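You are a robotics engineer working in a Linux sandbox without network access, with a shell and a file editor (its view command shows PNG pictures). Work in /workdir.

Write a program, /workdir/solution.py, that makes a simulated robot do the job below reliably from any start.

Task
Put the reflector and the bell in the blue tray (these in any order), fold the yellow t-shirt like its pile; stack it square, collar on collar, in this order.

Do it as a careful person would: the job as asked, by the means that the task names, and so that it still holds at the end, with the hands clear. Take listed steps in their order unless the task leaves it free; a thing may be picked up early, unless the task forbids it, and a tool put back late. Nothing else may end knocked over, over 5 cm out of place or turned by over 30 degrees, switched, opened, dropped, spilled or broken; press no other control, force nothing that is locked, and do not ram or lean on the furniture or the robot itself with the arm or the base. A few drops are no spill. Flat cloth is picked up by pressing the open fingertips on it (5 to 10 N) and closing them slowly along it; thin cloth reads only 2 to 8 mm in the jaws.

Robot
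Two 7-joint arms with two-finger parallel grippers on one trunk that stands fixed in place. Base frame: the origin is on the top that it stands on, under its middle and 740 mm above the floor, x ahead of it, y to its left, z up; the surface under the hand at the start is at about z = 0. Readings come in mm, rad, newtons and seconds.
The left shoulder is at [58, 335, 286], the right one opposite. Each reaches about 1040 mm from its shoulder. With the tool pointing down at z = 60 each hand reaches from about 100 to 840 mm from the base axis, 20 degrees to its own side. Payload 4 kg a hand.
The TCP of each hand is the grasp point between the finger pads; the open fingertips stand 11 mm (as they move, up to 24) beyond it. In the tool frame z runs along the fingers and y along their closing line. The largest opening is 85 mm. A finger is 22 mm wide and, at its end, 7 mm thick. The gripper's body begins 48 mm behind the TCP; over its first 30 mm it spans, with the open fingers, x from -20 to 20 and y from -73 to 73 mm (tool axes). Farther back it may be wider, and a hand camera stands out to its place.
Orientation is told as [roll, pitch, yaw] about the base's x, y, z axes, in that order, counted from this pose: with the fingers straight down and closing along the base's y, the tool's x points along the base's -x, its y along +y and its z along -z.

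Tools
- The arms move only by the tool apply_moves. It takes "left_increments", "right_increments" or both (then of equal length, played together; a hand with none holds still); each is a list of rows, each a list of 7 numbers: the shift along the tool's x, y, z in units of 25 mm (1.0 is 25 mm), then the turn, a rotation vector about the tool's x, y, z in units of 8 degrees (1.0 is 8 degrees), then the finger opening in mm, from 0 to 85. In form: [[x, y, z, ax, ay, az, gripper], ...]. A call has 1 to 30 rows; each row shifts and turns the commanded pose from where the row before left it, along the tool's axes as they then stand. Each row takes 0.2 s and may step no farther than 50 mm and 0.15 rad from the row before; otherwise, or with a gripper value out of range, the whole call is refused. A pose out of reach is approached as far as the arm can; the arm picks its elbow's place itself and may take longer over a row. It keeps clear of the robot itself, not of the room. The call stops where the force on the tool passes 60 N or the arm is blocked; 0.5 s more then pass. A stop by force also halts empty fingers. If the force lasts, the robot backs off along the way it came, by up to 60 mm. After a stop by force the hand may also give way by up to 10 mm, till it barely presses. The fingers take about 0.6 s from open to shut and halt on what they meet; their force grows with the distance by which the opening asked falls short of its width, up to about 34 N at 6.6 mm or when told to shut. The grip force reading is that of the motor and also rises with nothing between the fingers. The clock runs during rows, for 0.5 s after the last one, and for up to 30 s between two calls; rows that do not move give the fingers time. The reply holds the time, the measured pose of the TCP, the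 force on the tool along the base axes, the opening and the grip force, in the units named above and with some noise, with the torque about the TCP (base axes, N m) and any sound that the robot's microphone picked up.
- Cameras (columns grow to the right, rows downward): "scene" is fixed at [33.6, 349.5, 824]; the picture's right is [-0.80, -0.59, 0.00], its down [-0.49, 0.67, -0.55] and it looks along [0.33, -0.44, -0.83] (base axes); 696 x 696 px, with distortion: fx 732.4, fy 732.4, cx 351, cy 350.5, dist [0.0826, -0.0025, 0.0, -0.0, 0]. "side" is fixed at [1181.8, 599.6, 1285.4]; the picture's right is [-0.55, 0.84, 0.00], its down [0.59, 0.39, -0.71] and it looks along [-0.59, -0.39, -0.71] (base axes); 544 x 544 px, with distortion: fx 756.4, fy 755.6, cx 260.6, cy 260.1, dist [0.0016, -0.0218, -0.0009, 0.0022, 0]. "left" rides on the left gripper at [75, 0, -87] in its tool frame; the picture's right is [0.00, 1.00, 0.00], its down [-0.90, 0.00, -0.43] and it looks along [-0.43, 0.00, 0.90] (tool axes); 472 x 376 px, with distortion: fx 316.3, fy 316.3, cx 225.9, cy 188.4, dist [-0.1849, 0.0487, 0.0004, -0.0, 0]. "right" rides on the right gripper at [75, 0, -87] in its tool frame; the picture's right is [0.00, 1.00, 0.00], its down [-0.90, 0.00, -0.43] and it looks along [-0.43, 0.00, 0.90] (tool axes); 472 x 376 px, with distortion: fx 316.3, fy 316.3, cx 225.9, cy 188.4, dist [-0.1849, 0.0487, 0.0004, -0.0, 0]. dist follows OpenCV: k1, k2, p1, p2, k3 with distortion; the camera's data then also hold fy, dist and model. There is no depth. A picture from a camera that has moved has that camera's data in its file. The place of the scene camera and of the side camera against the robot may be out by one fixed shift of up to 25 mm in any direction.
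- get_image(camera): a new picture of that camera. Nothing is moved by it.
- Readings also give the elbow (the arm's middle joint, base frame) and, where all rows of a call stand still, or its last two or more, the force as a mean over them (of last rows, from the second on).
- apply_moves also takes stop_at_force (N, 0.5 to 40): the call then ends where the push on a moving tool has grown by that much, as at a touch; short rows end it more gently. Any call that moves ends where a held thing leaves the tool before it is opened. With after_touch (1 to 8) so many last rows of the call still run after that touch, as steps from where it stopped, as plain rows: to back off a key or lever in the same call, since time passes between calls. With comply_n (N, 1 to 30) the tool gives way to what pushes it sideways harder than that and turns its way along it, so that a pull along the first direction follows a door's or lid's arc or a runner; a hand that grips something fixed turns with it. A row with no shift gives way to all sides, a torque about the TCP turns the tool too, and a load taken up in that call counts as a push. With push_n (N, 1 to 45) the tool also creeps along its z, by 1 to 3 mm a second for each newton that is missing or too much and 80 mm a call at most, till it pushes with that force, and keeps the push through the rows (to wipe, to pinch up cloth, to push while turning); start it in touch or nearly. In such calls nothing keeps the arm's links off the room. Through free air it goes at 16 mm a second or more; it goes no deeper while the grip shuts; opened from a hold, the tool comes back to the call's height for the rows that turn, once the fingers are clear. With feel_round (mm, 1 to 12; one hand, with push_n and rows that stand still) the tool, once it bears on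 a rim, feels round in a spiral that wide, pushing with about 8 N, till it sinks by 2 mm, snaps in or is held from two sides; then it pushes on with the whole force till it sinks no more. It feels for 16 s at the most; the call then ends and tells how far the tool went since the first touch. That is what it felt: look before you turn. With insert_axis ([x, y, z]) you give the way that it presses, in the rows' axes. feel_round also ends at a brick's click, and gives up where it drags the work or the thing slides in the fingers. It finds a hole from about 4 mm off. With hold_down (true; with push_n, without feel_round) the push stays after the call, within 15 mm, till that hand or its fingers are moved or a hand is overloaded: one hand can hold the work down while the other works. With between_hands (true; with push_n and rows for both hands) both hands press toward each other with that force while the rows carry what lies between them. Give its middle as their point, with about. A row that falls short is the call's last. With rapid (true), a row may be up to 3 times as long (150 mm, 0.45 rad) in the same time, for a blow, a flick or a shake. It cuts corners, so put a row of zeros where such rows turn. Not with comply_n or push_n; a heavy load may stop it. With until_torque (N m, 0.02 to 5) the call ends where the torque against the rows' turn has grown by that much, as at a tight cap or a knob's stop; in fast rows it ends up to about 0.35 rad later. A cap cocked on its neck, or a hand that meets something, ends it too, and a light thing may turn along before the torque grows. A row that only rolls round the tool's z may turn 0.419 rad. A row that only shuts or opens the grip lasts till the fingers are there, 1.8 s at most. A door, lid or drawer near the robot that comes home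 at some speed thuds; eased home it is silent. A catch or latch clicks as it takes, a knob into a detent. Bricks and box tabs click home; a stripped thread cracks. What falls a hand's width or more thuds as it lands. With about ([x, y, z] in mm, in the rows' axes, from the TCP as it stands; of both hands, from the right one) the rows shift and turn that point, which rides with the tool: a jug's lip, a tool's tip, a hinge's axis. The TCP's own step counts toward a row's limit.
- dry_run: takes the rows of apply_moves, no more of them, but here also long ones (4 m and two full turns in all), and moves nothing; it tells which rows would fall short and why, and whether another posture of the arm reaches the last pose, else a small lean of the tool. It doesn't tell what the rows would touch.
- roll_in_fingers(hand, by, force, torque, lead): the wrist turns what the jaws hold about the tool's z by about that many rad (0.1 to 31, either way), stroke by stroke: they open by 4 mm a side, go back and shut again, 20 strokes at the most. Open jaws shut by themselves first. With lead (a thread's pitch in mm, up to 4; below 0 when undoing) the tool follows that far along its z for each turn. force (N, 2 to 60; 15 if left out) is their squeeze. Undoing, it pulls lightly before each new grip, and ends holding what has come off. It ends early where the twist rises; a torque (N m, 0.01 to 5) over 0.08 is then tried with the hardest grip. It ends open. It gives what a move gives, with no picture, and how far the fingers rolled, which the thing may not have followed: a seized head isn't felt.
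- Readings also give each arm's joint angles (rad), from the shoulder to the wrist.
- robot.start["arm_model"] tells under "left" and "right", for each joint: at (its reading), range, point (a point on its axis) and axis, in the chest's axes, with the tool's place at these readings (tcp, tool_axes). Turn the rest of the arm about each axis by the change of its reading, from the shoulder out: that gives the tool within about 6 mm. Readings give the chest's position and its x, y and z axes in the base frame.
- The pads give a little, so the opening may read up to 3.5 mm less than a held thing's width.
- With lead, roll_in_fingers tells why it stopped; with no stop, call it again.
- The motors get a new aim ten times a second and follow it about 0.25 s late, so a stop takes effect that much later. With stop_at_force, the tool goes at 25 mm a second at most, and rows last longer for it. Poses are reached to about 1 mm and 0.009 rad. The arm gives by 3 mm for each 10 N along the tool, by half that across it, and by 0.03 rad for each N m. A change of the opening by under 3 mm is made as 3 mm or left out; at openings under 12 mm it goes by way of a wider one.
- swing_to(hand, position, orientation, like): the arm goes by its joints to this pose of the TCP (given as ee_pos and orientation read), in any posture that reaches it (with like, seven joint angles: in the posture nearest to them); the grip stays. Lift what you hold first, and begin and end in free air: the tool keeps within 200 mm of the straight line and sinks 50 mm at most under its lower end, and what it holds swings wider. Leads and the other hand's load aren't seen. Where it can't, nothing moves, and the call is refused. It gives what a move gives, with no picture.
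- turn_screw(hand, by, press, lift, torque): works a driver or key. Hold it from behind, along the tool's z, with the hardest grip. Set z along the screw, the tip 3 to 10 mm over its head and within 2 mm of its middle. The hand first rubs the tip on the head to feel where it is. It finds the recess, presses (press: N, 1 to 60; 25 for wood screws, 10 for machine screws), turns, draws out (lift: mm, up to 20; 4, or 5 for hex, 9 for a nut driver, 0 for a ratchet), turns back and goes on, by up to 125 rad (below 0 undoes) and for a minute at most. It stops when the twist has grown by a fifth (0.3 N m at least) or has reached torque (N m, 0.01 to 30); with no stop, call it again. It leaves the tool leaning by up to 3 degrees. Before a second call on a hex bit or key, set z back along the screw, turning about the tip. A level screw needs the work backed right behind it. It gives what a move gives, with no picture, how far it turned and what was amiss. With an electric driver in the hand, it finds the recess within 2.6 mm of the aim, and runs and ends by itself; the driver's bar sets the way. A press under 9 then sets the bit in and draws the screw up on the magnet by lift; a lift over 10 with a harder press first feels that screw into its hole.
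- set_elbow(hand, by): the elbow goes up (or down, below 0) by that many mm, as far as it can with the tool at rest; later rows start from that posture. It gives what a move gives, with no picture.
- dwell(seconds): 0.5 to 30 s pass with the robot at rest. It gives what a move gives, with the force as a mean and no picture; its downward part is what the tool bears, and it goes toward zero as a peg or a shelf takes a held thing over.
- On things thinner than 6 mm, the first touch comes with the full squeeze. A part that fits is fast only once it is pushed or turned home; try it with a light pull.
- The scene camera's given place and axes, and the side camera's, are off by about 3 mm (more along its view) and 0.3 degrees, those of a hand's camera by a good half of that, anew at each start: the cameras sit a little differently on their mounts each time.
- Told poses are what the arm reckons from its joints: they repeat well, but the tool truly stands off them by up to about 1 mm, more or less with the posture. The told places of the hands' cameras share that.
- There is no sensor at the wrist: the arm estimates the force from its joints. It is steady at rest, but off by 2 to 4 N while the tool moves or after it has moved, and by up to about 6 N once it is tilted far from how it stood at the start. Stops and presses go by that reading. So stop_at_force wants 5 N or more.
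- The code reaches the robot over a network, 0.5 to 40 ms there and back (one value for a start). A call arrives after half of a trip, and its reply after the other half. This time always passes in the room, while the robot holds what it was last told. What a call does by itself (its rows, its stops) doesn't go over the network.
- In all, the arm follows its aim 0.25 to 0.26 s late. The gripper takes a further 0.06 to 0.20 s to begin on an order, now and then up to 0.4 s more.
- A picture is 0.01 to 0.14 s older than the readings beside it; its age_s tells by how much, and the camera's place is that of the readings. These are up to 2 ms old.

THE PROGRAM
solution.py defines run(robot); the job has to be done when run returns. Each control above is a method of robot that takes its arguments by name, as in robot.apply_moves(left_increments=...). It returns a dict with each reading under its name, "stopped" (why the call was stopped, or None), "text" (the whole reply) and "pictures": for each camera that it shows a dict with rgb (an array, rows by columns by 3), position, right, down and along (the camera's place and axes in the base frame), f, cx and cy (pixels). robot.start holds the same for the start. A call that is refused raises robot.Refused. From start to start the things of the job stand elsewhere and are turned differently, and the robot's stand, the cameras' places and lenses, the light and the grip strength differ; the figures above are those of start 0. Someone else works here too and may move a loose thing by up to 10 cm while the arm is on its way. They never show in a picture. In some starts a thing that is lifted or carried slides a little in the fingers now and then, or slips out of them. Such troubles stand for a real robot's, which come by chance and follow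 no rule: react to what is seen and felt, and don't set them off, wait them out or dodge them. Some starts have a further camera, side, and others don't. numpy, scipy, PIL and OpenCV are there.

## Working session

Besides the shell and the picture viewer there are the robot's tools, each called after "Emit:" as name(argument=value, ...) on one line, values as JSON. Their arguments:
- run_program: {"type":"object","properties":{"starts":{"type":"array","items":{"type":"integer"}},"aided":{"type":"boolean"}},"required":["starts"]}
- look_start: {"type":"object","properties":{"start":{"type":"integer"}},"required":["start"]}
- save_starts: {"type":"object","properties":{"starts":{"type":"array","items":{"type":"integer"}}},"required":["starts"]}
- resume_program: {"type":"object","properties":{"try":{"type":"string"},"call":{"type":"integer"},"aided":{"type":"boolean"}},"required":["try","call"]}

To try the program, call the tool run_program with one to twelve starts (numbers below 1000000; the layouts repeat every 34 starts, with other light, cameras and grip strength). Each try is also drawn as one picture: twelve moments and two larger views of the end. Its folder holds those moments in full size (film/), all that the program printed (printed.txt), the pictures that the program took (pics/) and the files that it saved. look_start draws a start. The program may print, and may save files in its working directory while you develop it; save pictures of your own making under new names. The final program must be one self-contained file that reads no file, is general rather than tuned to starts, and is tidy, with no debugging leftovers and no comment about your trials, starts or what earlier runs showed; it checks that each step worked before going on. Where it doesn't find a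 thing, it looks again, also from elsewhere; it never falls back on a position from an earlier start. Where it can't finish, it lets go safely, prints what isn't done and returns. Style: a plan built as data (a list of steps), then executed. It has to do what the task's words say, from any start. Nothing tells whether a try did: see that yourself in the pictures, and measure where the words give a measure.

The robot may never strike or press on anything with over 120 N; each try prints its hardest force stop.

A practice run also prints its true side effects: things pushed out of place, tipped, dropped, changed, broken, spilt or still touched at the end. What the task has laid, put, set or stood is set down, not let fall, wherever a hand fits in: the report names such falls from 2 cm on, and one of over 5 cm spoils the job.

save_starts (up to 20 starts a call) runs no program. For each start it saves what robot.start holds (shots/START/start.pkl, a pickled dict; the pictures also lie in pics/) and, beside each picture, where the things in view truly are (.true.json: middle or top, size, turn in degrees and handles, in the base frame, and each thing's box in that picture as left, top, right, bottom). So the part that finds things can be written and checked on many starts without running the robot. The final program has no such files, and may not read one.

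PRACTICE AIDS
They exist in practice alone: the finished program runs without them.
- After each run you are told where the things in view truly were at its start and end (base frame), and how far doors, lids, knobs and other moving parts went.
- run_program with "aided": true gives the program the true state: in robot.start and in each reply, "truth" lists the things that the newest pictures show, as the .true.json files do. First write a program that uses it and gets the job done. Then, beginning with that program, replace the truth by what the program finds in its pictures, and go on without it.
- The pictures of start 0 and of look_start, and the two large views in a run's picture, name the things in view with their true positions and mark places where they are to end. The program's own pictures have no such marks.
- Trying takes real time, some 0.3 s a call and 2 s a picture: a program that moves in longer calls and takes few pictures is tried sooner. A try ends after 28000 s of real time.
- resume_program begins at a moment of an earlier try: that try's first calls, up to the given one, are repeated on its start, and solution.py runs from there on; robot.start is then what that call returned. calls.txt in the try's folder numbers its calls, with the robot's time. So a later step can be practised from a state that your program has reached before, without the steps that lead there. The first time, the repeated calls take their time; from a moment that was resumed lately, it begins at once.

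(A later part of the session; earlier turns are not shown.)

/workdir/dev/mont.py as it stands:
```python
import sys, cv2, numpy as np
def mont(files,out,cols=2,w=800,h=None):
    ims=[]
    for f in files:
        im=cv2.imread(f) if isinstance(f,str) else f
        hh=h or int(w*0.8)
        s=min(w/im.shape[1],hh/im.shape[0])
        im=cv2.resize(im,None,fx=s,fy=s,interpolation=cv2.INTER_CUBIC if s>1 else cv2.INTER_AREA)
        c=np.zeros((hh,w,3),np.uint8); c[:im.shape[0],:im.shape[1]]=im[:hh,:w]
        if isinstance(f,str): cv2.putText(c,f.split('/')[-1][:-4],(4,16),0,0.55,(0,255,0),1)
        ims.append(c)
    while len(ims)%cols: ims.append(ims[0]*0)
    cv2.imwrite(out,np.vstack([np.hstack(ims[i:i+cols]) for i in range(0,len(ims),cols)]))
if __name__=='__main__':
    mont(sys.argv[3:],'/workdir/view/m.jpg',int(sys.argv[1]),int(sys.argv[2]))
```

```bash
cd /workdir; cat src/i_steps.py; cat src/j_plan.py
```

```text
# ---------------------------------------------------------------- handling the shirt

MOST_CARRIES = 40       # after so many moves of the cloth the spreading is given up


def backed_off(pose, distance):
    return pose - np.concatenate([distance * tool_axes(pose)[:, 2], np.zeros(3)])


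def holding(arms, hands):
    return [hand for hand in hands if 0.8 < arms.width(hand) < 22]


def work_fingers(arms, poses, openings, scoops):
    """Append rows that set the openings in turn; the hands sway by a hair, so that no row waits for the fingers."""
    for opening, sway in itertools.product(openings, (1.2, 0.0)):
        arms.add({hand: opened(pose, opening, scoops[hand]) + [*(sway * heading(pose[3])), 0, 0, 0, 0]
                  for hand, pose in poses.items()}, dict.fromkeys(poses, float(opening)))


def pinch(arms, poses, opening, scoops):
    """Press the open fingertips on the cloth and close them slowly along it; returns the hands that hold it."""
    starts = {hand: opened(pose, opening, scoops[hand]) for hand, pose in poses.items()}
    arms.pose = arms.measured()
    arms.add({hand: raised(pose, 14) for hand, pose in starts.items()})
    arms.play()
    arms.add(starts, rows=2)
    work_fingers(arms, poses, [*np.arange(opening, 12, -7), 0], scoops)
    arms.play()
    for _ in range(3):
        stuck = [hand for hand in poses if arms.width(hand) > 14]
        if stuck:
            arms.add({hand: raised(arms.pose[hand], 2) for hand in stuck}, rows=3)
            arms.play()
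    return holding(arms, poses)


def release(arms, hands):
    work_fingers(arms, {hand: arms.pose[hand] for hand in hands}, [34, 34], dict.fromkeys(hands, (0, 0)))
    arms.add({hand: backed_off(arms.pose[hand], 40) for hand in hands}, step=20)
    arms.lift(hands, max(arms.pose[hand][2] for hand in hands) + 50)


def follow_holding(arms, paths, step, turn_back, until=None):
    """Follow paths from where the hands are; tells whether the cloth came along.

    If it did not, what is still held is put down at the paths' start or, from the point turn_back on, at their end.
    """
    held = holding(arms, paths)
    arms.follow({hand: path[:until] for hand, path in paths.items()}, step)
    if arms.play(exact=False) and holding(arms, paths) == held:
        return True
    off = sum(np.linalg.norm(path[:, :3] - arms.pose[hand][:3], axis=1) for hand, path in paths.items())
    reached = off.argmin()
    for point in range(reached, -1, -1) if reached < turn_back else range(reached, len(off)):
        if holding(arms, paths):
            arms.add({hand: path[point] for hand, path in paths.items()}, step=step)
            arms.play(exact=False)
    set_down(arms)
    return False


def hang_and_lay(arms, paths, step):
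    """Lift the cloth, widen the hands' distance until it is taut, and go on no wider; tells whether it came along."""
    line = paths["left"][:, :2] - paths["right"][:, :2]
    spans = np.linalg.norm(line, axis=1)
    if spans[3] - spans[2] < 15:
        return follow_holding(arms, paths, step, turn_back=2)
    if not follow_holding(arms, paths, step, turn_back=2, until=3):
        return False
    arms.add({hand: path[3] for hand, path in paths.items()})
    if not arms.play(exact=False, stop_at_force=7):
        span = np.linalg.norm(arms.pose["left"][:2] - arms.pose["right"][:2]) - 12
        inward = np.pad(over(spans - span)[:, None] / 2 * unit(line), ((0, 0), (0, 4)))
        paths = {hand: np.array([eased(hand, pose, arms.limits) for pose in path - SIDE[hand] * inward])
                 for hand, path in paths.items()}
    return follow_holding(arms, {hand: path[3:] for hand, path in paths.items()}, step, turn_back=0)


def carry_cloth(scene, options, step=ROW_SHIFT, hang=False, enough=2):
    """Pinch the cloth, carry it along the easiest of the tracks and let go; tells whether it came along."""
    arms = scene.arms
    scene.carries += 1
    paths, cost, tracks = easiest(options, arms.limits)
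    if cost > 1.5 * TOO_TIGHT:
        raise Setback("the shirt is out of reach")
    opening, goals = max(track.opening for track in tracks.values()), {}
    for hand, path in paths.items():
        path[0] = resting_on(path[0])
        above = in_free_air(raised(opened(path[0], opening, tracks[hand].scoop), 20), path[0, 2] + 70)
        goals[hand] = eased(hand, above, arms.limits)
    resting = {OTHER[hand]: arms.aside(OTHER[hand], paths[hand]) for hand in paths if len(paths) == 1}
    arms.travel({**resting, **goals}, dict.fromkeys(paths, opening))
    scene.cloth = None
    pinched = pinch(arms, {hand: path[0] for hand, path in paths.items()}, opening,
                    {hand: track.scoop for hand, track in tracks.items()})
    carried = len(pinched) >= min(enough, len(paths))
    if carried and hang:
        carried = hang_and_lay(arms, paths, step)
    elif carried:
        carried = follow_holding(arms, paths, step, turn_back=len(paths[pinched[0]]) // 2)
    scene.held = [arms.pose[hand][:2] for hand in paths]
    release(arms, paths)
    if not carried and any(scene.things["tray"].distance(path[0]) < 70 for path in paths.values()):
        scene.locate("tray")
    return carried


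def see_shirt(scene, z=5.0):
    """Look at the shirt where it is expected, and from elsewhere until all of its outline has been seen."""
    views, attempts = [], iter(range(5))
    while scene.cloth is None:
        if next(attempts, None) is None:
            raise Setback("the shirt is not in sight")
        if scene.shirt is None:
            overview(scene)
            scene.shirt = spot_shirt(scene)
            continue
        outline = grown(scene.shirt, 25).corners()
        points = evenly(np.concatenate([outline, outline[:1]]), 90)
        points = scene.shirt.middle + 0.9 * (points - scene.shirt.middle)
        try:
            views.append(look_at(scene.arms, np.column_stack([points, 0 * points[:, 0]]), nearest=400, avoid=views))
            cloth = Cloth(views, scene.shirt.middle, z, scene.things["pile"])
        except Setback:
            scene.shirt = None
            continue
        scene.shirt = cloth.box
        if cloth.hidden < 10 or len(views) > 2:
            scene.cloth = cloth
    return scene.cloth


def expect(scene, frame, low, high, half_width):
    scene.shirt = Box(frame.point((low + high) / 2), frame.angle, high - low, 2 * half_width, 110.0)


def within_reach(scene, cloth, wished, depth=2.0):
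    """The place on the cloth nearest to a wished one where the fingers find table and room."""
    places = cloth.sheet.xy[cloth.distances < -depth]
    places = places[(scene.table.distance(places) < -12) & (room(scene, places) > 30)]
    if not len(places):
        raise Setback("the shirt cannot be reached")
    nearest = places[np.linalg.norm(places - wished, axis=1).argmin()]
    return wished if np.linalg.norm(nearest - wished) < cloth.sheet.cell else nearest


def hem_pinches(scene, cloth, corners):
    """Where to take the hem by two corners, in their order."""
    line = unit(corners[0].place - corners[1].place)
    inward = across(line) * np.sign(across(line) @ (corners[0].inward + corners[1].inward))
    return [within_reach(scene, cloth, corner.place + EDGE_INSET * inward - sign * CORNER_INSET * line)
            for corner, sign in zip(corners, (1, -1))]


def hem_orders(scene, corners):
    """The ways to give the hem's corners to the hands, the better one first: it leaves the front underneath."""
    left, right = sorted(corners, key=lambda corner: -scene.place.local(corner.place)[1])
    line = unit(left.place - right.place)
    if abs(line @ heading(scene.place.angle)) < 0.8:
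        return [(left, right)]
    keeps_face = across(left.inward + right.inward) @ line > 0
    body = Box((left.place + right.place) / 2, bearing(across(-line if keeps_face else line)), 0, 0)
    return [(left, right), (right, left)][::-1 if keeps_face == scene.cloth.shows_print(body) else 1]


def hem_corners(scene):
    """The left and the right corner of the spread shirt's hem."""
    return scene.cloth.corners_at(scene.frame.point(0, np.array([BODY_HALF, -BODY_HALF])))


def turn_over(scene):
    """Swap the hands on the hem, by way of setting it down crosswise, and spread the shirt on its other face."""
    pinches = hem_pinches(scene, scene.cloth, hem_corners(scene))
    if not carry_cloth(scene, [crosswise_tracks(scene, pinches, side) for side in (1, -1)], hang=True):
        return False
    expect(scene, scene.place, 20, 350, 170)
    swapped = see_shirt(scene).corners_at(scene.held[::-1])
    return count_near(swapped, scene.held) == 2 and spread_by_hem(scene, [swapped])


def transfer(scene, packet, goal, flip, enough=2):
    """Carry the packet to a place, and note whether it lies on the pile then; tells whether all went as planned."""
    options = [transfer_tracks(packet, goal, flip, short) for short in (-25, -5, 10, 20)]
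    carried = carry_cloth(scene, options, step=35, enough=enough)
    pile, (left, right) = scene.things["pile"], scene.held
    scene.stacked = None
    if pile.distance((left + right) / 2) < 20:
        axis = across(unit(left - right)) * -np.sign(np.cos(pile.angle))
        middle = (left + right) / 2 + (packet.length / 2 - PACKET_BITE) * axis
        scene.shirt, scene.stacked = None, Box(middle, bearing(axis), packet.length, packet.width, pile.height)
    return carried


def packet_on_table(frame, cloth):
    """The box of the folded shirt, from its near edge to the collar."""
    fold = cloth.ends(frame, 50)[0]
    sides, length = cloth.sides(frame, fold + 25, fold + 65), frame.length - fold
    middle = np.clip(0, 70 - sides[-1], sides[1] - 70) if sides[1] + sides[-1] > 210 else (sides[1] - sides[-1]) / 2
    return Box(frame.point(fold + length / 2, middle), frame.angle, length, 2 * SHOULDER_HALF)


def collar_swing(packet, cloth):
    """How far to the left of the hands' middle the collar hangs when a lopsided packet is lifted by its fold."""
    along, aside = packet.local(cloth.edge).T
    left, right = (along[np.abs(aside - side * PACKET_GRIP) < 8].min(initial=0) for side in (1, -1))
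    far = cloth.ends(packet, 75)[1]
    shoulders = cloth.sides(packet, far - 45, far - 25)
    return np.clip(0.8 * (left - right) + (shoulders[1] - shoulders[-1]) / 2 - 2.5, -26, 26)


def sleeve_pinch(scene, frame, side):
    """The place (along, aside) nearest to the tip of a sleeve that sticks out, or None."""
    places = scene.cloth.sheet.xy[scene.cloth.distances < -9]
    local = frame.local(places) * [1, side]
    free = ((scene.table.distance(places) < -16) & (room(scene, places) > 38)
            & (local[:, 0] > 250) & (local[:, 1] > SHOULDER_HALF + 22))
    return local[free][(local[free] @ [0.7, 1.0]).argmax()] if free.any() else None


def hang_and_see(scene, *options):
    """Hang the shirt along the easiest of the tracks, and look at how it has come to lie."""
    carried = carry_cloth(scene, options, hang=True)
    expect(scene, scene.place, 0, SHIRT_LENGTH, CUFF[1])
    see_shirt(scene)
    return carried


def spread_by_hem(scene, orders):
    return hang_and_see(scene, *(spreading_tracks(scene, hem_pinches(scene, scene.cloth, corners), 15 * rank)
                                 for rank, corners in enumerate(orders)))


def spread_by_far_end(scene):
    far_end = scene.place.local(scene.cloth.edge)[:, 0].max() + 40
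    return spread_by_hem(scene, [scene.cloth.corners_at(scene.place.point(far_end, np.array([190, -190])))])


def shake_out(scene):
    """Free the hem of a roughly spread shirt by lifting its sleeves, and spread it again."""
    sleeves = {side: sleeve_pinch(scene, scene.place, side) for side in (1, -1)}
    if all(sleeve is not None for sleeve in sleeves.values()):
        pinches = [scene.place.point(along, side * aside) for side, (along, aside) in sleeves.items()]
        drop = np.clip(max(along for along, _ in sleeves.values()) + 25, CUFF_DROP + 25, HEM_DROP)
        if hang_and_see(scene, opening_tracks(scene, pinches, drop=drop)):
            spread_by_far_end(scene)


def unfold(scene):
    """Lay the folded shirt front up on the table, and let it fall open by lifting its shoulders."""
    place = scene.place
    packet = scene.stacked or packet_on_table(scene.frame, see_shirt(scene, 14.0))
    goal = Box(place.point(max(220, packet.length / 2 + 35)), place.angle + np.pi, 0, 0)
    transfer(scene, packet, goal, flip=not scene.stacked, enough=1)
    if scene.stacked:
        raise Setback("the shirt did not come off the pile")
    scene.shirt = replace(goal, length=packet.length + 30, width=220)
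    for _ in range(3):
        cloth = see_shirt(scene, 14.0)
        collar = place.local(cloth.edge)[:, 0].min()
        sides = cloth.sides(place, collar + 70, collar + 110)
        middle = np.clip(0, SHOULDER_HALF - sides[-1], sides[1] - SHOULDER_HALF)
        pinches = [within_reach(scene, cloth, place.point(collar + 28, middle + 68 * side), 10) for side in (1, -1)]
        span = np.linalg.norm(pinches[0] - pinches[1]) + 8
        carried = hang_and_see(scene, opening_tracks(scene, pinches, span, SHOULDER_DROP, margin=85))
        if carried and scene.cloth.area > 0.4 * SHIRT_AREA:
            if spread_by_far_end(scene):
                shake_out(scene)
            return


def spread_shirt(scene):
    """Lay the shirt out flat, front down: first by two far corners, to free the hem, then by the hem."""
    scene.place = scene.place or choose_frame(scene)
    folded, scene.folded = scene.folded, False
    if scene.stacked or (folded and see_shirt(scene, 14.0).area < 0.77 * SHIRT_AREA):
        unfold(scene)
    elif folded:
        spread_by_hem(scene, [hem_corners(scene)])
    by_hem, second_go = scene.carries > 0 and not folded, True
    while scene.carries < MOST_CARRIES:
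        cloth = see_shirt(scene)
        frame = scene.frame = cloth.spread_frame(scene.place, scene.table)
        hem = cloth.hem(scene.held)
        if frame and cloth.shows_print(frame):
            by_hem = turn_over(scene)
        elif frame and (cloth.lies_open(frame, scene.table) or not second_go):
            return
        elif frame or (by_hem and cloth.area > 0.55 * SHIRT_AREA and (not hem or count_near(hem, scene.held) == 2)):
            shake_out(scene)
            by_hem, second_go = False, second_go and not frame
        elif hem:
            by_hem = spread_by_hem(scene, hem_orders(scene, hem))
        else:
            corners = sorted(cloth.far_corners(scene.held), key=lambda corner: -corner.place[1])
            hang_and_see(scene, opening_tracks(scene, [within_reach(scene, cloth, c.inside(14)) for c in corners]))
            by_hem = False
    raise Setback("the shirt does not lie flat")


def fold_side(scene, side):
    """Fold one side of the shirt, with its sleeve, over onto the back; again, if a part stays out."""
    frame, scene.folded = scene.frame, True
    for _ in range(4):
        cloth = see_shirt(scene, 7.0)
        edge, sleeve = cloth.sides(frame, 20, 60)[side], sleeve_pinch(scene, frame, side)
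        sleeves = [] if sleeve is None else [sleeve_track(frame, side, *sleeve)]
        if edge > HEM_HALF + 35:
            hems = hem_tracks(frame, side, cloth.ends(frame, 70)[0], edge)
            carry_cloth(scene, [shared for hem in hems for shared in either_way(sleeves + [hem])], step=35)
        elif sleeves:
            carry_cloth(scene, either_way(sleeves), step=35)
        else:
            return
    raise Rumpled("the shirt's side does not stay folded")


def fold_half(scene):
    """Bring the hem up toward the shoulders."""
    frame, cloth = scene.frame, see_shirt(scene, 7.0)
    low, high = cloth.sides(frame, 25, 90), cloth.sides(frame, 290, 350)
    if not (125 < low[1] + low[-1] < 200 and 155 < high[1] + high[-1] < 208):
        raise Rumpled("the folded sides do not leave the width of the pile")
    hem, chest = (frame.point(along, (sides[1] - sides[-1]) / 2)
                  for along, sides in ((cloth.ends(frame, 50)[0], low), (320, high)))
    scene.frame = frame = Box(hem, bearing(chest - hem), 0, 0)
    frame.length = cloth.neck(frame, scene.table)
    if frame.length < SHIRT_LENGTH - 50:
        raise Rumpled("the shirt is bunched up along its length")
    edge = frame.local([within_reach(scene, cloth, frame.point(6, side * STRIP_GRIP)) for side in (1, -1)])
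    if not carry_cloth(scene, [half_tracks(frame, edge + [STRIP_BITE - 6, 0], scene.arms.limits)]):
        raise Setback("the hem did not come along")
    expect(scene, frame, frame.length - PACKET_LENGTH - 20, frame.length + 20, SHOULDER_HALF + 20)


def stack(scene):
    """Turn the packet over onto the pile, collar on collar."""
    frame, cloth = scene.frame, see_shirt(scene, 14.0)
    packet, (along, aside) = packet_on_table(frame, cloth), frame.local(cloth.edge).T
    if not -35 < packet.length - PACKET_LENGTH < 26 or along.max() > frame.length + 30 or np.ptp(aside) > 224:
        raise Rumpled("the packet does not have the size of the pile")
    pile, swing = scene.locate("pile"), collar_swing(packet, cloth)
    goal = replace(pile, middle=pile.point(0, PACKET_SHIFT + swing / 2),
                   angle=pile.angle + swing / (packet.length - PACKET_BITE))
    if not transfer(scene, packet, goal, flip=True) and not scene.stacked:
        raise Setback("the packet did not come along")


def stroke(scene, place, shift, opening, turn=0.0):
    """Press the open fingertips lightly on the stack and draw them a little way; the upper layers go along."""
    arms, pile = scene.arms, scene.things["pile"]
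    points = np.array([at_height(pile.point(*xy), pile.height + 6) for xy in (place, np.add(place, shift))])
    track = Track(points, pile.angle + bearing(across(shift)), 30, 1e3, np.array([0, turn]), rolls=0.0)
    paths, cost, _ = easiest([{hand: track} for hand in HANDS], arms.limits)
    (hand, (start, end)), = paths.items()
    if cost > TOO_TIGHT:
        return
    arms.travel({hand: eased(hand, raised(start, 85), arms.limits), OTHER[hand]: arms.aside(OTHER[hand], paths[hand])},
                {hand: opening})
    arms.add({hand: raised(start, 40)})
    arms.play()
    height = lower(arms, hand, start, 5)
    arms.add({hand: arms.pose[hand]}, rows=3)
    arms.add({hand: raised(end, height)}, step=6)
    arms.play(exact=False, push_n=4)
    arms.lift([hand], CLEAR_HEIGHT, step=25)


def inspect_stack(scene):
    """How far the shirt's neck and chest are off their places, and how far it juts out over the pile's edges."""
    pile, views = scene.things["pile"], []
    half = np.array([pile.length, pile.width]) / 2
    patch = pile.point(*np.transpose(list(itertools.product(np.linspace(-1.25, 1.25, 6), repeat=2)) * half))
    for sign in (1, -1):
        views.append(look_at(scene.arms, np.column_stack([patch, np.full(len(patch), pile.height)]), nearest=380,
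                             aim=at_height(pile.point(*(sign * half)), pile.height)))
    fronts = [front for front in (find_front(view, pile) for view in views) if front]
    if not fronts:
        raise Rumpled("the shirt on the pile does not show its front")
    neck, chest = np.mean(fronts, 0) - [(PILE_NECK, 0), (PILE_NECK - NECK_TO_PRINT, 0)]
    outlines = [pile.local(Cloth([view], pile.middle, pile.height).edge) for view in views]
    juts = []
    for axis, sign in itertools.product((0, 1), (1, -1)):
        nearest = np.argmin([abs(sign * pile.local(view.position)[axis] - half[axis]) for view in views])
        juts.append((sign * outlines[nearest][:, axis]).max() - half[axis])
    return neck, chest, np.array(juts)


def smooth(scene):
    """Stroke the crease that the fingers have left out toward the fold and toward the collar."""
    stroke(scene, (-100, 0), (-14, 0), OPEN)
    stroke(scene, (0, 0), (14, 0), OPEN)


def square_up(scene):
    """Stroke the collar of the shirt on the pile toward its place, until it lies square."""
    for tries_left in (2, 1, 0):
        neck, chest, juts = inspect_stack(scene)
        along, aside = -np.clip(0.85 * neck, [-20, -30], [12, 30])
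        if tries_left and abs(neck[1]) > 15:
            stroke(scene, (50, 0.7 * neck[1] + 52 * np.sign(aside)), (0, aside), 50.0, aside / 170)
        elif tries_left and not -11 < neck[0] < 19:
            stroke(scene, (0 if along > 0 else -70, 0), (along, 0), OPEN)
        else:
            break
    too_large = juts.max() > 28 or juts.reshape(2, 2).sum(1).max() > 36
    if too_large or abs(neck[0]) > 23 or abs(neck[1]) > 20 or abs(chest[1]) > 20:
        raise Rumpled("the shirt does not lie square on the pile")


def keep_in_tray(scene):
    """Make sure that the small things have stayed in the tray."""
    for name in SMALL_THINGS:
        put_in_tray(scene, name)


def clear_hands(scene):
    scene.arms.go_home()
# ---------------------------------------------------------------- the plan

@dataclass
class Step:
    aim: str
    action: callable
    arguments: tuple = ()
    needs_shape: bool = False   # whether the step builds on the shape that the shirt was given before


SPREAD = Step("spread the shirt out, front down", spread_shirt)
PLAN = [
    Step("look over the table", survey),
    *(Step(f"put the {name} in the tray", put_in_tray, (name,)) for name in SMALL_THINGS),
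    SPREAD,
    Step("fold the shirt's left side in", fold_side, (1,), needs_shape=True),
    Step("fold the shirt's right side in", fold_side, (-1,), needs_shape=True),
    Step("fold the shirt in half", fold_half, needs_shape=True),
    Step("stack the shirt on its pile", stack, needs_shape=True),
    Step("smooth the shirt", smooth, needs_shape=True),
    Step("have the shirt lie square on its pile", square_up, needs_shape=True),
    Step("check the things in the tray", keep_in_tray),
    Step("take the hands clear", clear_hands),
]
TRIES_PER_STEP, FRESH_STARTS = 4, 3


def carry_out(scene, step):
    """Try a step until it has worked; returns what kept it from working, or None."""
    problem = None
    for _ in range(TRIES_PER_STEP):
        try:
            return step.action(scene, *step.arguments)
        except Setback as setback:
            problem = setback
        except (ValueError, IndexError, cv2.error) as error:
            problem, scene.cloth = Setback(f"a picture could not be measured ({error})"), None
        with contextlib.suppress(Setback):
            let_go(scene.arms)
        if isinstance(problem, Rumpled) and step.needs_shape:
            break
    return problem


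def run(robot):
    scene, index, fresh_starts = Scene(robot), 0, 0
    while index < len(PLAN):
        step = PLAN[index]
        problem = carry_out(scene, step)
        if not problem:
            index += 1
        elif step.needs_shape and fresh_starts < FRESH_STARTS and scene.carries < MOST_CARRIES - 10:
            index, fresh_starts = PLAN.index(SPREAD), fresh_starts + 1
        else:
            print(f"Stopped, as {problem}. Not done:", "; ".join(step.aim for step in PLAN[index:-1]))
            with contextlib.suppress(Setback):
                clear_hands(scene)
            return
    print("The job is done.")
```

```bash
cd /workdir; sed -n 88,120p src/h_fold.py
```

```text
    paths, tracks = easiest(either_way([half_track(frame, *pinch) for pinch in pinches]), limits)[::2]
    for hand, path in paths.items():
        along, aside = frame.local(path[0])
        slant = wrap(frame.angle - path[0, 3] - np.pi / 2, np.pi) * np.sign(aside)
        tracks[hand] = half_track(frame, along, aside, slant, insist=1000)
    return tracks


def transfer_tracks(packet, goal, flip, short):
    """Lift the packet by its fold, hang it over the goal's collar end, or short of it, and lay it front up.

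    The boxes point to the collar, and their height is that of the surface under the packet.
    """
    length = packet.length - PACKET_BITE
    lifts = [(PACKET_BITE, PINCH_HEIGHT), (PACKET_BITE + 35, 110), (150, length + 60)]
    touch = packet.length / 2 - PACKET_CREEP - short
    end = touch - length + min(short, 0)
    lay = [(-60, length + 45), (touch - 40, length + 40), (touch, length + 15), (touch - 12, length - 18),
           (end + 0.62 * length, 0.7 * length), (end + 0.25 * length, 0.34 * length), (end, 16)]
    turns = wrap(goal.angle + flip * np.pi - packet.angle) * np.repeat([0, 1], [len(lifts), len(lay)])
    leans = np.outer(np.arange(len(turns)) >= len(turns) - 2, 0.6 * heading(goal.angle))
    hangs, steady, tracks = np.array([0, 0.5, 1, 1, 1, 1, 1, 1, 0.5, 0]), np.repeat([110, 20], [7, 2]), {}
    for hand in HANDS:
        aside = PACKET_GRIP * SIDE[hand] * np.sign(np.cos(packet.angle))
        points = [at_height(packet.point(along - packet.length / 2, aside), packet.height + z) for along, z in lifts]
        points += [at_height(goal.point(along, -aside if flip else aside), goal.height + z) for along, z in lay]
        tracks[hand] = Track(np.array(points), packet.angle, 80, steady, turns, leans, rolls=2.0, hangs=hangs,
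                             drawback=short / 2, opening=PACKET_BITE + SCOOP_START, scoop=heading(packet.angle))
    return tracks


def room(scene, xy):
    """The distance from places on the table to the nearest thing or part of the robot."""
```

```bash
cd /workdir; sed -i 's/^MOST_CARRIES = 40 /MOST_CARRIES = 28 /' src/i_steps.py
sed -i 's/    end = touch - length + min(short, 0)$/    end = touch - length + min(short, short \/ 2)/' src/h_fold.py
dev/build.sh; diff solution.py dev/clean_029.py; cp solution.py dev/clean_030.py; python3 -c "import solution; print(len(solution.PLAN))"
```

```text
1933 lines
1342c1342
<     end = touch - length + min(short, short / 2)
---
>     end = touch - length + min(short, 0)
1457c1457
< MOST_CARRIES = 28       # after so many moves of the cloth the spreading is given up
---
> MOST_CARRIES = 40       # after so many moves of the cloth the spreading is given up
12
```

Emit:
run_program(starts=[740,759,760,761,762,763,764,765,766,767,768])

```text
start 740: the program ran to its end; ended at 324 s after 127 calls; force stops 0; side effects: none; picture: runs/030_start740/film.png
truly, at the start (base frame, mm): reflector middle [325.0, -129.0, 12.0], turned 116.0 degrees; club tray top [165.0, -135.0, 4.0], turned 90.0 degrees; bell middle [259.0, -271.0, 18.0], turned 70.0 degrees; yellow t-shirt middle [279.0, 207.0, 32.0], its own corners (two of the hem, then the upper outer ends) [[361.0, 238.0, 2.0], [294.0, 207.0, 2.0], [208.0, 290.0, 1.0], [356.0, 150.0, 1.0]], the middle of its top edge [188.0, 206.0, 2.0], 21% lying open
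truly, at the end (base frame, mm): reflector middle [125.0, -136.0, 16.0], turned 180.0 degrees; club tray top [165.0, -135.0, 4.0], turned 90.0 degrees; bell middle [209.0, -136.0, 22.0], turned 0.0 degrees; yellow t-shirt middle [151.0, 548.0, 54.0], its own corners (two of the hem, then the upper outer ends) [[87.0, 494.0, 44.0], [86.0, 569.0, 49.0], [112.0, 508.0, 65.0], [88.0, 545.0, 47.0]], the middle of its top edge [45.0, 484.0, 43.0], 30% lying open
The job is done.

start 759: the program ran to its end; ended at 353 s after 148 calls; force stops 0; side effects: none; picture: runs/030_start759/film.png
truly, at the start (base frame, mm): reflector middle [711.0, -310.0, 12.0], turned -25.0 degrees; club tray top [680.0, -453.0, 4.0], turned 34.0 degrees; bell middle [789.0, -356.0, 18.0], turned 86.0 degrees; yellow t-shirt middle [463.0, -279.0, 32.0], its own corners (two of the hem, then the upper outer ends) [[539.0, -234.0, 2.0], [478.0, -276.0, 2.0], [380.0, -209.0, 1.0], [549.0, -323.0, 1.0]], the middle of its top edge [375.0, -296.0, 2.0], 21% lying open; folded yellow t-shirt middle [251.0, -72.0, 31.0], turned 136.0 degrees; folded yellow t-shirt middle [245.0, -65.0, 10.0], turned 133.0 degrees; blue tray middle [680.0, -453.0, 18.0], turned 34.0 degrees
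truly, at the end (base frame, mm): reflector middle [661.0, -423.0, 16.0], turned 35.0 degrees; club tray top [680.0, -453.0, 4.0], turned 34.0 degrees; bell middle [699.0, -476.0, 22.0], turned 100.0 degrees; yellow t-shirt middle [257.0, -73.0, 56.0], its own corners (two of the hem, then the upper outer ends) [[211.0, -162.0, 43.0], [184.0, -87.0, 47.0], [229.0, -120.0, 61.0], [207.0, -85.0, 57.0]], the middle of its top edge [176.0, -160.0, 44.0], 28% lying open; blue tray middle [680.0, -453.0, 18.0], turned 34.0 degrees
The job is done.

start 760: the program ran to its end; ended at 853 s after 332 calls; force stops 0; side effects: none; picture: runs/030_start760/film.png
truly, at the start (base frame, mm): reflector middle [373.0, -561.0, 12.0], turned -112.0 degrees; club tray top [215.0, -685.0, 4.0], turned 90.0 degrees; bell middle [362.0, -715.0, 18.0], turned -85.0 degrees; yellow t-shirt middle [283.0, -360.0, 32.0], its own corners (two of the hem, then the upper outer ends) [[365.0, -328.0, 2.0], [298.0, -360.0, 2.0], [211.0, -278.0, 1.0], [360.0, -417.0, 1.0]], the middle of its top edge [193.0, -363.0, 2.0], 21% lying open; blue tray middle [215.0, -685.0, 18.0], turned 90.0 degrees; folded yellow t-shirt middle [226.0, 65.0, 31.0], turned 113.0 degrees; folded yellow t-shirt middle [224.0, 74.0, 10.0], turned 110.0 degrees
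truly, at the end (base frame, mm): reflector middle [251.0, -684.0, 16.0], turned 0.0 degrees; club tray top [215.0, -685.0, 4.0], turned 90.0 degrees; bell middle [180.0, -684.0, 22.0], turned -1.0 degrees; yellow t-shirt middle [228.0, 64.0, 56.0], its own corners (two of the hem, then the upper outer ends) [[144.0, 19.0, 55.0], [135.0, 37.0, 51.0], [158.0, 67.0, 61.0], [167.0, 92.0, 52.0]], the middle of its top edge [131.0, 23.0, 55.0], 25% lying open
The job is done.

start 761: the program ran to its end; ended at 444 s after 185 calls; force stops 0; side effects: none; picture: runs/030_start761/film.png
truly, at the start (base frame, mm): reflector middle [309.0, 96.0, 12.0], turned -123.0 degrees; club tray top [215.0, -85.0, 4.0], turned 90.0 degrees; bell middle [368.0, -131.0, 18.0], turned 152.0 degrees; yellow t-shirt middle [359.0, 277.0, 32.0], its own corners (two of the hem, then the upper outer ends) [[444.0, 302.0, 2.0], [374.0, 276.0, 2.0], [296.0, 366.0, 1.0], [431.0, 214.0, 1.0]], the middle of its top edge [269.0, 284.0, 2.0], 21% lying open; blue tray middle [215.0, -85.0, 18.0], turned 90.0 degrees; folded yellow t-shirt middle [158.0, 526.0, 31.0], turned 74.0 degrees; folded yellow t-shirt middle [162.0, 534.0, 10.0], turned 72.0 degrees
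truly, at the end (base frame, mm): reflector middle [257.0, -84.0, 16.0], turned -180.0 degrees; club tray top [215.0, -85.0, 4.0], turned 90.0 degrees; bell middle [171.0, -84.0, 22.0], turned -180.0 degrees; yellow t-shirt middle [175.0, 520.0, 56.0], its own corners (two of the hem, then the upper outer ends) [[104.0, 494.0, 52.0], [130.0, 586.0, 43.0], [107.0, 543.0, 48.0], [133.0, 545.0, 48.0]], the middle of its top edge [56.0, 558.0, 43.0], 29% lying open
The job is done.

start 762: the program ran to its end; ended at 359 s after 149 calls; force stops 0; side effects: none; picture: runs/030_start762/film.png
truly, at the start (base frame, mm): reflector middle [413.0, -133.0, 12.0], turned 10.0 degrees; club tray top [315.0, -335.0, 4.0], turned 90.0 degrees; bell middle [407.0, -455.0, 18.0], turned -19.0 degrees; yellow t-shirt middle [456.0, 58.0, 32.0], its own corners (two of the hem, then the upper outer ends) [[535.0, 97.0, 2.0], [471.0, 60.0, 2.0], [378.0, 134.0, 1.0], [537.0, 8.0, 1.0]], the middle of its top edge [366.0, 49.0, 2.0], 21% lying open; blue tray middle [315.0, -335.0, 18.0], turned 90.0 degrees
truly, at the end (base frame, mm): reflector middle [278.0, -336.0, 16.0], turned 0.0 degrees; club tray top [315.0, -335.0, 4.0], turned 90.0 degrees; bell middle [357.0, -336.0, 22.0], turned -3.0 degrees; yellow t-shirt middle [310.0, 372.0, 53.0], its own corners (two of the hem, then the upper outer ends) [[238.0, 310.0, 50.0], [218.0, 371.0, 54.0], [289.0, 326.0, 56.0], [263.0, 389.0, 50.0]], the middle of its top edge [200.0, 343.0, 43.0], 28% lying open; folded yellow t-shirt middle [292.0, 375.0, 31.0], turned 104.0 degrees; blue tray middle [315.0, -335.0, 18.0], turned 90.0 degrees; folded yellow t-shirt middle [290.0, 377.0, 10.0],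 turned 101.0 degrees
The job is done.

start 763: the program ran to its end; ended at 320 s after 131 calls; force stops 0; side effects: none; picture: runs/030_start763/film.png
truly, at the start (base frame, mm): reflector middle [403.0, -10.0, 12.0], turned 180.0 degrees; club tray top [215.0, -185.0, 4.0], turned 90.0 degrees; bell middle [415.0, -177.0, 18.0], turned -65.0 degrees; yellow t-shirt middle [213.0, 173.0, 32.0], its own corners (two of the hem, then the upper outer ends) [[299.0, 156.0, 2.0], [226.0, 165.0, 2.0], [196.0, 281.0, 1.0], [248.0, 84.0, 1.0]], the middle of its top edge [135.0, 220.0, 2.0], 21% lying open; blue tray middle [215.0, -185.0, 18.0], turned 90.0 degrees
truly, at the end (base frame, mm): reflector middle [178.0, -184.0, 16.0], turned 180.0 degrees; club tray top [215.0, -185.0, 4.0], turned 90.0 degrees; bell middle [258.0, -186.0, 22.0], turned -1.0 degrees; yellow t-shirt middle [203.0, 540.0, 54.0], its own corners (two of the hem, then the upper outer ends) [[119.0, 567.0, 46.0], [170.0, 615.0, 49.0], [162.0, 538.0, 66.0], [188.0, 597.0, 55.0]], the middle of its top edge [93.0, 596.0, 43.0], 29% lying open; blue tray middle [215.0, -185.0, 18.0], turned 90.0 degrees
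The job is done.

start 764: the program ran to its end; ended at 340 s after 143 calls; force stops 0; side effects: none; picture: runs/030_start764/film.png
truly, at the start (base frame, mm): reflector middle [380.0, -325.0, 12.0], turned -74.0 degrees; club tray top [315.0, -185.0, 4.0], turned 90.0 degrees; bell middle [508.0, -296.0, 18.0], turned 152.0 degrees; yellow t-shirt middle [340.0, 179.0, 32.0], its own corners (two of the hem, then the upper outer ends) [[427.0, 198.0, 2.0], [356.0, 177.0, 2.0], [283.0, 272.0, 1.0], [408.0, 111.0, 1.0]], the middle of its top edge [251.0, 192.0, 2.0], 21% lying open; blue tray middle [315.0, -185.0, 18.0], turned 90.0 degrees
truly, at the end (base frame, mm): reflector middle [275.0, -183.0, 16.0], turned 0.0 degrees; club tray top [315.0, -185.0, 4.0], turned 90.0 degrees; bell middle [344.0, -185.0, 22.0], turned -178.0 degrees; yellow t-shirt middle [442.0, 535.0, 56.0], its own corners (two of the hem, then the upper outer ends) [[353.0, 497.0, 47.0], [354.0, 563.0, 50.0], [422.0, 500.0, 65.0], [404.0, 562.0, 61.0]], the middle of its top edge [327.0, 526.0, 43.0], 26% lying open; folded yellow t-shirt middle [427.0, 536.0, 31.0], turned 96.0 degrees; blue tray middle [315.0, -185.0, 18.0], turned 90.0 degrees; folded yellow t-shirt middle [425.0, 541.0, 10.0], turned 93.0 degrees
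The job is done.

start 765: the program ran to its end; ended at 309 s after 132 calls; force stops 0; side effects: none; picture: runs/030_start765/film.png
truly, at the start (base frame, mm): reflector middle [493.0, -18.0, 12.0], turned 17.0 degrees; club tray top [265.0, -135.0, 4.0], turned 90.0 degrees; bell middle [484.0, 93.0, 18.0], turned 120.0 degrees; yellow t-shirt middle [335.0, 258.0, 32.0], its own corners (two of the hem, then the upper outer ends) [[412.0, 301.0, 2.0], [350.0, 261.0, 2.0], [253.0, 330.0, 1.0], [419.0, 213.0, 1.0]], the middle of its top edge [246.0, 244.0, 2.0], 21% lying open; folded yellow t-shirt middle [349.0, 478.0, 31.0], turned 58.0 degrees; folded yellow t-shirt middle [357.0, 480.0, 10.0], turned 56.0 degrees; blue tray middle [265.0, -135.0, 18.0], turned 90.0 degrees
truly, at the end (base frame, mm): reflector middle [227.0, -135.0, 16.0], turned 0.0 degrees; club tray top [265.0, -135.0, 4.0], turned 90.0 degrees; bell middle [299.0, -133.0, 22.0], turned -176.0 degrees; yellow t-shirt middle [363.0, 468.0, 54.0], its own corners (two of the hem, then the upper outer ends) [[280.0, 486.0, 51.0], [328.0, 558.0, 53.0], [331.0, 472.0, 56.0], [327.0, 492.0, 67.0]], the middle of its top edge [262.0, 530.0, 43.0], 29% lying open; folded yellow t-shirt middle [349.0, 478.0, 31.0], turned 58.0 degrees; folded yellow t-shirt middle [357.0, 480.0, 10.0], turned 56.0 degrees; blue tray middle [265.0, -135.0, 18.0], turned 90.0 degrees
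The job is done.

start 766: the program ran to its end; ended at 346 s after 144 calls; force stops 0; side effects: none; picture: runs/030_start766/film.png
truly, at the start (base frame, mm): reflector middle [440.0, -14.0, 12.0], turned -129.0 degrees; club tray top [265.0, -135.0, 4.0], turned 90.0 degrees; bell middle [409.0, 81.0, 18.0], turned -168.0 degrees; yellow t-shirt middle [289.0, 224.0, 32.0], its own corners (two of the hem, then the upper outer ends) [[377.0, 218.0, 2.0], [303.0, 218.0, 2.0], [259.0, 329.0, 1.0], [335.0, 140.0, 1.0]], the middle of its top edge [206.0, 261.0, 2.0], 21% lying open; folded yellow t-shirt middle [294.0, 497.0, 31.0], turned 87.0 degrees; blue tray middle [265.0, -135.0, 18.0], turned 90.0 degrees; folded yellow t-shirt middle [296.0, 508.0, 10.0], turned 84.0 degrees
truly, at the end (base frame, mm): reflector middle [228.0, -136.0, 16.0], turned 180.0 degrees; club tray top [265.0, -135.0, 4.0], turned 90.0 degrees; bell middle [294.0, -135.0, 22.0], turned -179.0 degrees; yellow t-shirt middle [307.0, 487.0, 53.0], its own corners (two of the hem, then the upper outer ends) [[212.0, 466.0, 54.0], [204.0, 533.0, 48.0], [309.0, 454.0, 59.0], [261.0, 523.0, 49.0]], the middle of its top edge [196.0, 494.0, 50.0], 26% lying open; folded yellow t-shirt middle [294.0, 497.0, 31.0], turned 87.0 degrees; folded yellow t-shirt middle [296.0, 508.0, 10.0], turned 84.0 degrees; blue tray middle [265.0, -135.0, 18.0], turned 90.0 degrees
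The job is done.

start 767: the program ran to its end; ended at 642 s after 247 calls; force stops 0; side effects: none; picture: runs/030_start767/film.png
truly, at the start (base frame, mm): reflector middle [440.0, 4.0, 12.0], turned 172.0 degrees; club tray top [333.0, -199.0, 4.0], turned 87.0 degrees; bell middle [480.0, -229.0, 18.0], turned 117.0 degrees; yellow t-shirt middle [300.0, 227.0, 32.0], its own corners (two of the hem, then the upper outer ends) [[387.0, 238.0, 2.0], [315.0, 224.0, 2.0], [251.0, 324.0, 1.0], [361.0, 153.0, 1.0]], the middle of its top edge [212.0, 248.0, 2.0], 21% lying open; blue tray middle [333.0, -199.0, 18.0], turned 87.0 degrees
truly, at the end (base frame, mm): reflector middle [296.0, -197.0, 16.0], turned 177.0 degrees; club tray top [333.0, -199.0, 4.0], turned 87.0 degrees; bell middle [367.0, -200.0, 22.0], turned 178.0 degrees; yellow t-shirt middle [328.0, 564.0, 55.0], its own corners (two of the hem, then the upper outer ends) [[286.0, 494.0, 50.0], [262.0, 553.0, 46.0], [268.0, 530.0, 68.0], [252.0, 555.0, 56.0]], the middle of its top edge [216.0, 506.0, 43.0], 30% lying open; blue tray middle [333.0, -199.0, 18.0], turned 87.0 degrees; folded yellow t-shirt middle [316.0, 560.0, 31.0], turned 115.0 degrees; folded yellow t-shirt middle [314.0, 570.0, 10.0], turned 112.0 degrees
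The job is done.

start 768: the program ran to its end; ended at 295 s after 120 calls; force stops 0; side effects: none; picture: runs/030_start768/film.png
truly, at the start (base frame, mm): reflector middle [321.0, -139.0, 12.0], turned -86.0 degrees; club tray top [165.0, -135.0, 4.0], turned 90.0 degrees; bell middle [336.0, -285.0, 18.0], turned 7.0 degrees; yellow t-shirt middle [278.0, 177.0, 32.0], its own corners (two of the hem, then the upper outer ends) [[363.0, 153.0, 2.0], [290.0, 168.0, 2.0], [271.0, 286.0, 1.0], [305.0, 85.0, 1.0]], the middle of its top edge [205.0, 230.0, 2.0], 21% lying open; blue tray middle [165.0, -135.0, 18.0], turned 90.0 degrees
truly, at the end (base frame, mm): reflector middle [126.0, -136.0, 16.0], turned 0.0 degrees; club tray top [165.0, -135.0, 4.0], turned 90.0 degrees; bell middle [208.0, -136.0, 22.0], turned -2.0 degrees; yellow t-shirt middle [157.0, 569.0, 54.0], its own corners (two of the hem, then the upper outer ends) [[97.0, 567.0, 51.0], [95.0, 641.0, 45.0], [86.0, 588.0, 51.0], [146.0, 617.0, 53.0]], the middle of its top edge [36.0, 597.0, 43.0], 30% lying open
The job is done.
```

```bash
cd /workdir/dev; OMP_NUM_THREADS=1 timeout 300 python3 cl.py 030 740 759 760 761 762 763 764 765 766 767 768; cat cl.py | head -70
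```

```text
740 ['144_right', '146_left'] neck [-3. 11.] juts [-6. 26. 18. 16.]
759 ['167_left', '169_right'] neck [19. 12.] juts [16.  8.  6.  5.]
760 ['367_left', '370_left'] neck [11.  4.] juts [ 0.  5. -1. -3.]
761 ['203_right', '205_left'] neck [-4.  3.] juts [ 6.  7. 10. 14.]
762 ['167_right', '170_left'] neck [-10.   9.] juts [-1. 10.  7. 16.]
763 ['147_left', '149_left'] neck [-2.  3.] juts [-0. 14.  1. 13.]
764 ['160_right', '163_left'] neck [-2.  5.] juts [-1.  4. -1. 10.]
765 ['148_right', '150_left'] neck [4. 6.] juts [5. 9. 3. 2.]
766 ['162_right', '164_left'] neck [-8. 13.] juts [-2.  1. 19.  8.]
767 ['276_right', '278_left'] neck [9. 9.] juts [13. 14.  9. 10.]
768 ['135_left', '138_left'] neck [-2.  3.] juts [-1. 21.  5. 22.]
# cl.py RUN starts: last inspection views of clean runs, in the true pile's frame, with measures
from lib import *
import os,json
from PIL import Image
from final import crop
PT=pickle.load(open('/workdir/dev/piles.pkl','rb'))
def cviews(run,s):
    out=[];G={}
    fs=sorted(glob.glob(f'/workdir/runs/{run}_start{s}/pics/*.json'),key=lambda f:int(os.path.basename(f).split('_')[0]))
    for f in fs:
        h=f.split('_')[-1][:-5]
        if h not in S.HANDS: continue
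        p=json.load(open(f)); p['rgb']=np.array(Image.open(f[:-4]+'png').convert('RGB'))
        if int(os.path.basename(f).split('_')[0])==0: continue
        g=G.setdefault(h,S.colour_gains(p)); v=S.View(h,p,g,np.zeros((0,4))); v.name=os.path.basename(f)[:-5]; out.append(v)
    return out
def hit(v,z=50.):
    d=v.axes[:,2]; return (v.position-d*(v.position[2]-z)/d[2])[:2]
if __name__=='__main__':
    run=sys.argv[1]; W=int(os.environ.get('W',300)); ims=[]
    for s in sys.argv[2:]:
        V=cviews(run,s); T=PT[int(s)%34]; p=S.Box(np.array(T['centre'][:2]),np.radians(T['yaw']+90),229.,189.,42.)
        vs=[v for v in V if np.linalg.norm(hit(v)-p.middle)<170][-2:]
        half=np.array([114.5,94.5]); fr=[f for f in (S.find_front(v,p) for v in vs) if f]
        o=[p.local(S.Cloth([v],p.middle,42.).edge) for v in vs]; j=[]
        for ax in (0,1):
            for sg in (1,-1):
                n=np.argmin([abs(sg*p.local(v.position)[ax]-half[ax]) for v in vs]); j.append((sg*o[n][:,ax]).max()-half[ax])
        print(s,[v.name for v in vs],'neck',(np.mean(fr,0)[0]-[104,0]).round(),'juts',np.round(j))
        for v in vs:
            im,to=crop(v,p,55.,W,165); cv2.polylines(im,[to(p.corners())],True,(0,255,0),1); text(im,f"{s} {v.name}",s=.5); ims.append(im)
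    show(ims,int(os.environ.get('C',6)),W,W)
```

View /workdir/dev/view/m.jpg

```text
The path /workdir/dev/view/m.jpg does not exist. Please provide a valid path.
```

```bash
cd /workdir/dev; cat cl3.py | head -40; ls /workdir/runs/030_start768/film | head -20
```

```text
from cl import *
W=330; ims=[]
def measure(vs,p):
    half=np.array([114.5,94.5]); fr=[f for f in (S.find_front(v,p) for v in vs) if f]
    o=[p.local(S.Cloth([v],p.middle,42.).edge) for v in vs]; j=[]; b=[]
    for ax in (0,1):
        for sg in (1,-1):
            n=np.argmin([abs(sg*p.local(v.position)[ax]-half[ax]) for v in vs]); e=o[n]; j.append((sg*e[:,ax]).max()-half[ax])
            b.append(np.median(sg*e[(sg*e[:,ax]>0)&(abs(e[:,1-ax])<.7*half[1-ax]),ax])-half[ax])
    return (np.mean(fr,0)-[(104,0),(104-146,0)]).round().tolist(),np.round(j),np.round(b)
for s,names in ((748,(141,143)),(748,(362,364)),(774,(140,142)),(774,(160,162)),(774,(395,397)),(755,(136,139))):
    V=cviews('029',s); T=PT[s%34]; p=S.Box(np.array(T['centre'][:2]),np.radians(T['yaw']+90),229.,189.,42.)
    near=[v for v in V if np.linalg.norm(hit(v)-p.middle)<190 and int(v.name.split('_')[0])<=names[1]][-2:]
    print(s,[v.name for v in near],*measure(near,p))
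    for v in near:
        im,to=crop(v,p,55.,W,165); cv2.polylines(im,[to(p.corners())],True,(0,255,0),1); text(im,f"{s} {v.name}",s=.5); ims.append(im)
show(ims,6,W,W)
# the bare pile, for the measure's own bias
for s in range(748,759):
    V=cviews('029',s); T=PT[s%34]; p=S.Box(np.array(T['centre'][:2]),np.radians(T['yaw']+90),229.,189.,42.)
    near=[v for v in V if np.linalg.norm(hit(v)-p.middle)<190]
    print(s,'end',*measure(near[-2:],p))
00_0s.png
01_22s.png
02_43s.png
03_54s.png
04_71s.png
05_104s.png
06_126s.png
07_159s.png
08_189s.png
09_214s.png
10_260s.png
11_295s.png
```

```bash
cd /workdir; ls -la view/m.jpg; grep -n "def show" -A8 dev/lib.py | head -20
```

```text
-rw-r--r-- 1 agent agent 545918 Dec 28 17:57 view/m.jpg
11:def show(ims,cols,w,h=None): mont([np.ascontiguousarray(i[...,::-1]) for i in ims],'/workdir/view/m.jpg',cols,w,h)
12-def px(sheet,xy): 
13-    c=(np.asarray(xy)[...,:2]-sheet.low)/sheet.cell; return np.round(c[...,::-1]).astype(np.int32)
14-def poly(im,sheet,xy,col=(0,255,0),closed=True,th=1): cv2.polylines(im,[px(sheet,xy)],closed,col,th)
15-def dot(im,sheet,xy,col=(255,0,0),r=3): cv2.circle(im,tuple(map(int,px(sheet,xy))),r,col,-1)
16-def text(im,t,at=(5,20),s=.6): cv2.putText(im,str(t),at,0,s,(0,255,0),2 if s>.5 else 1)
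17-def geo(L):
18-    g=pickle.load(open('/workdir/dev/geo.pkl','rb'))[L]
19-    sc=types.SimpleNamespace(table=S.Box(**g['table']),fixed=[S.Box(**b) for b in g['fixed']],things={k:S.Box(**g[k]) for k in ('tray','pile')},cuffs=g['cuffs'],heap=g['heap'])
```

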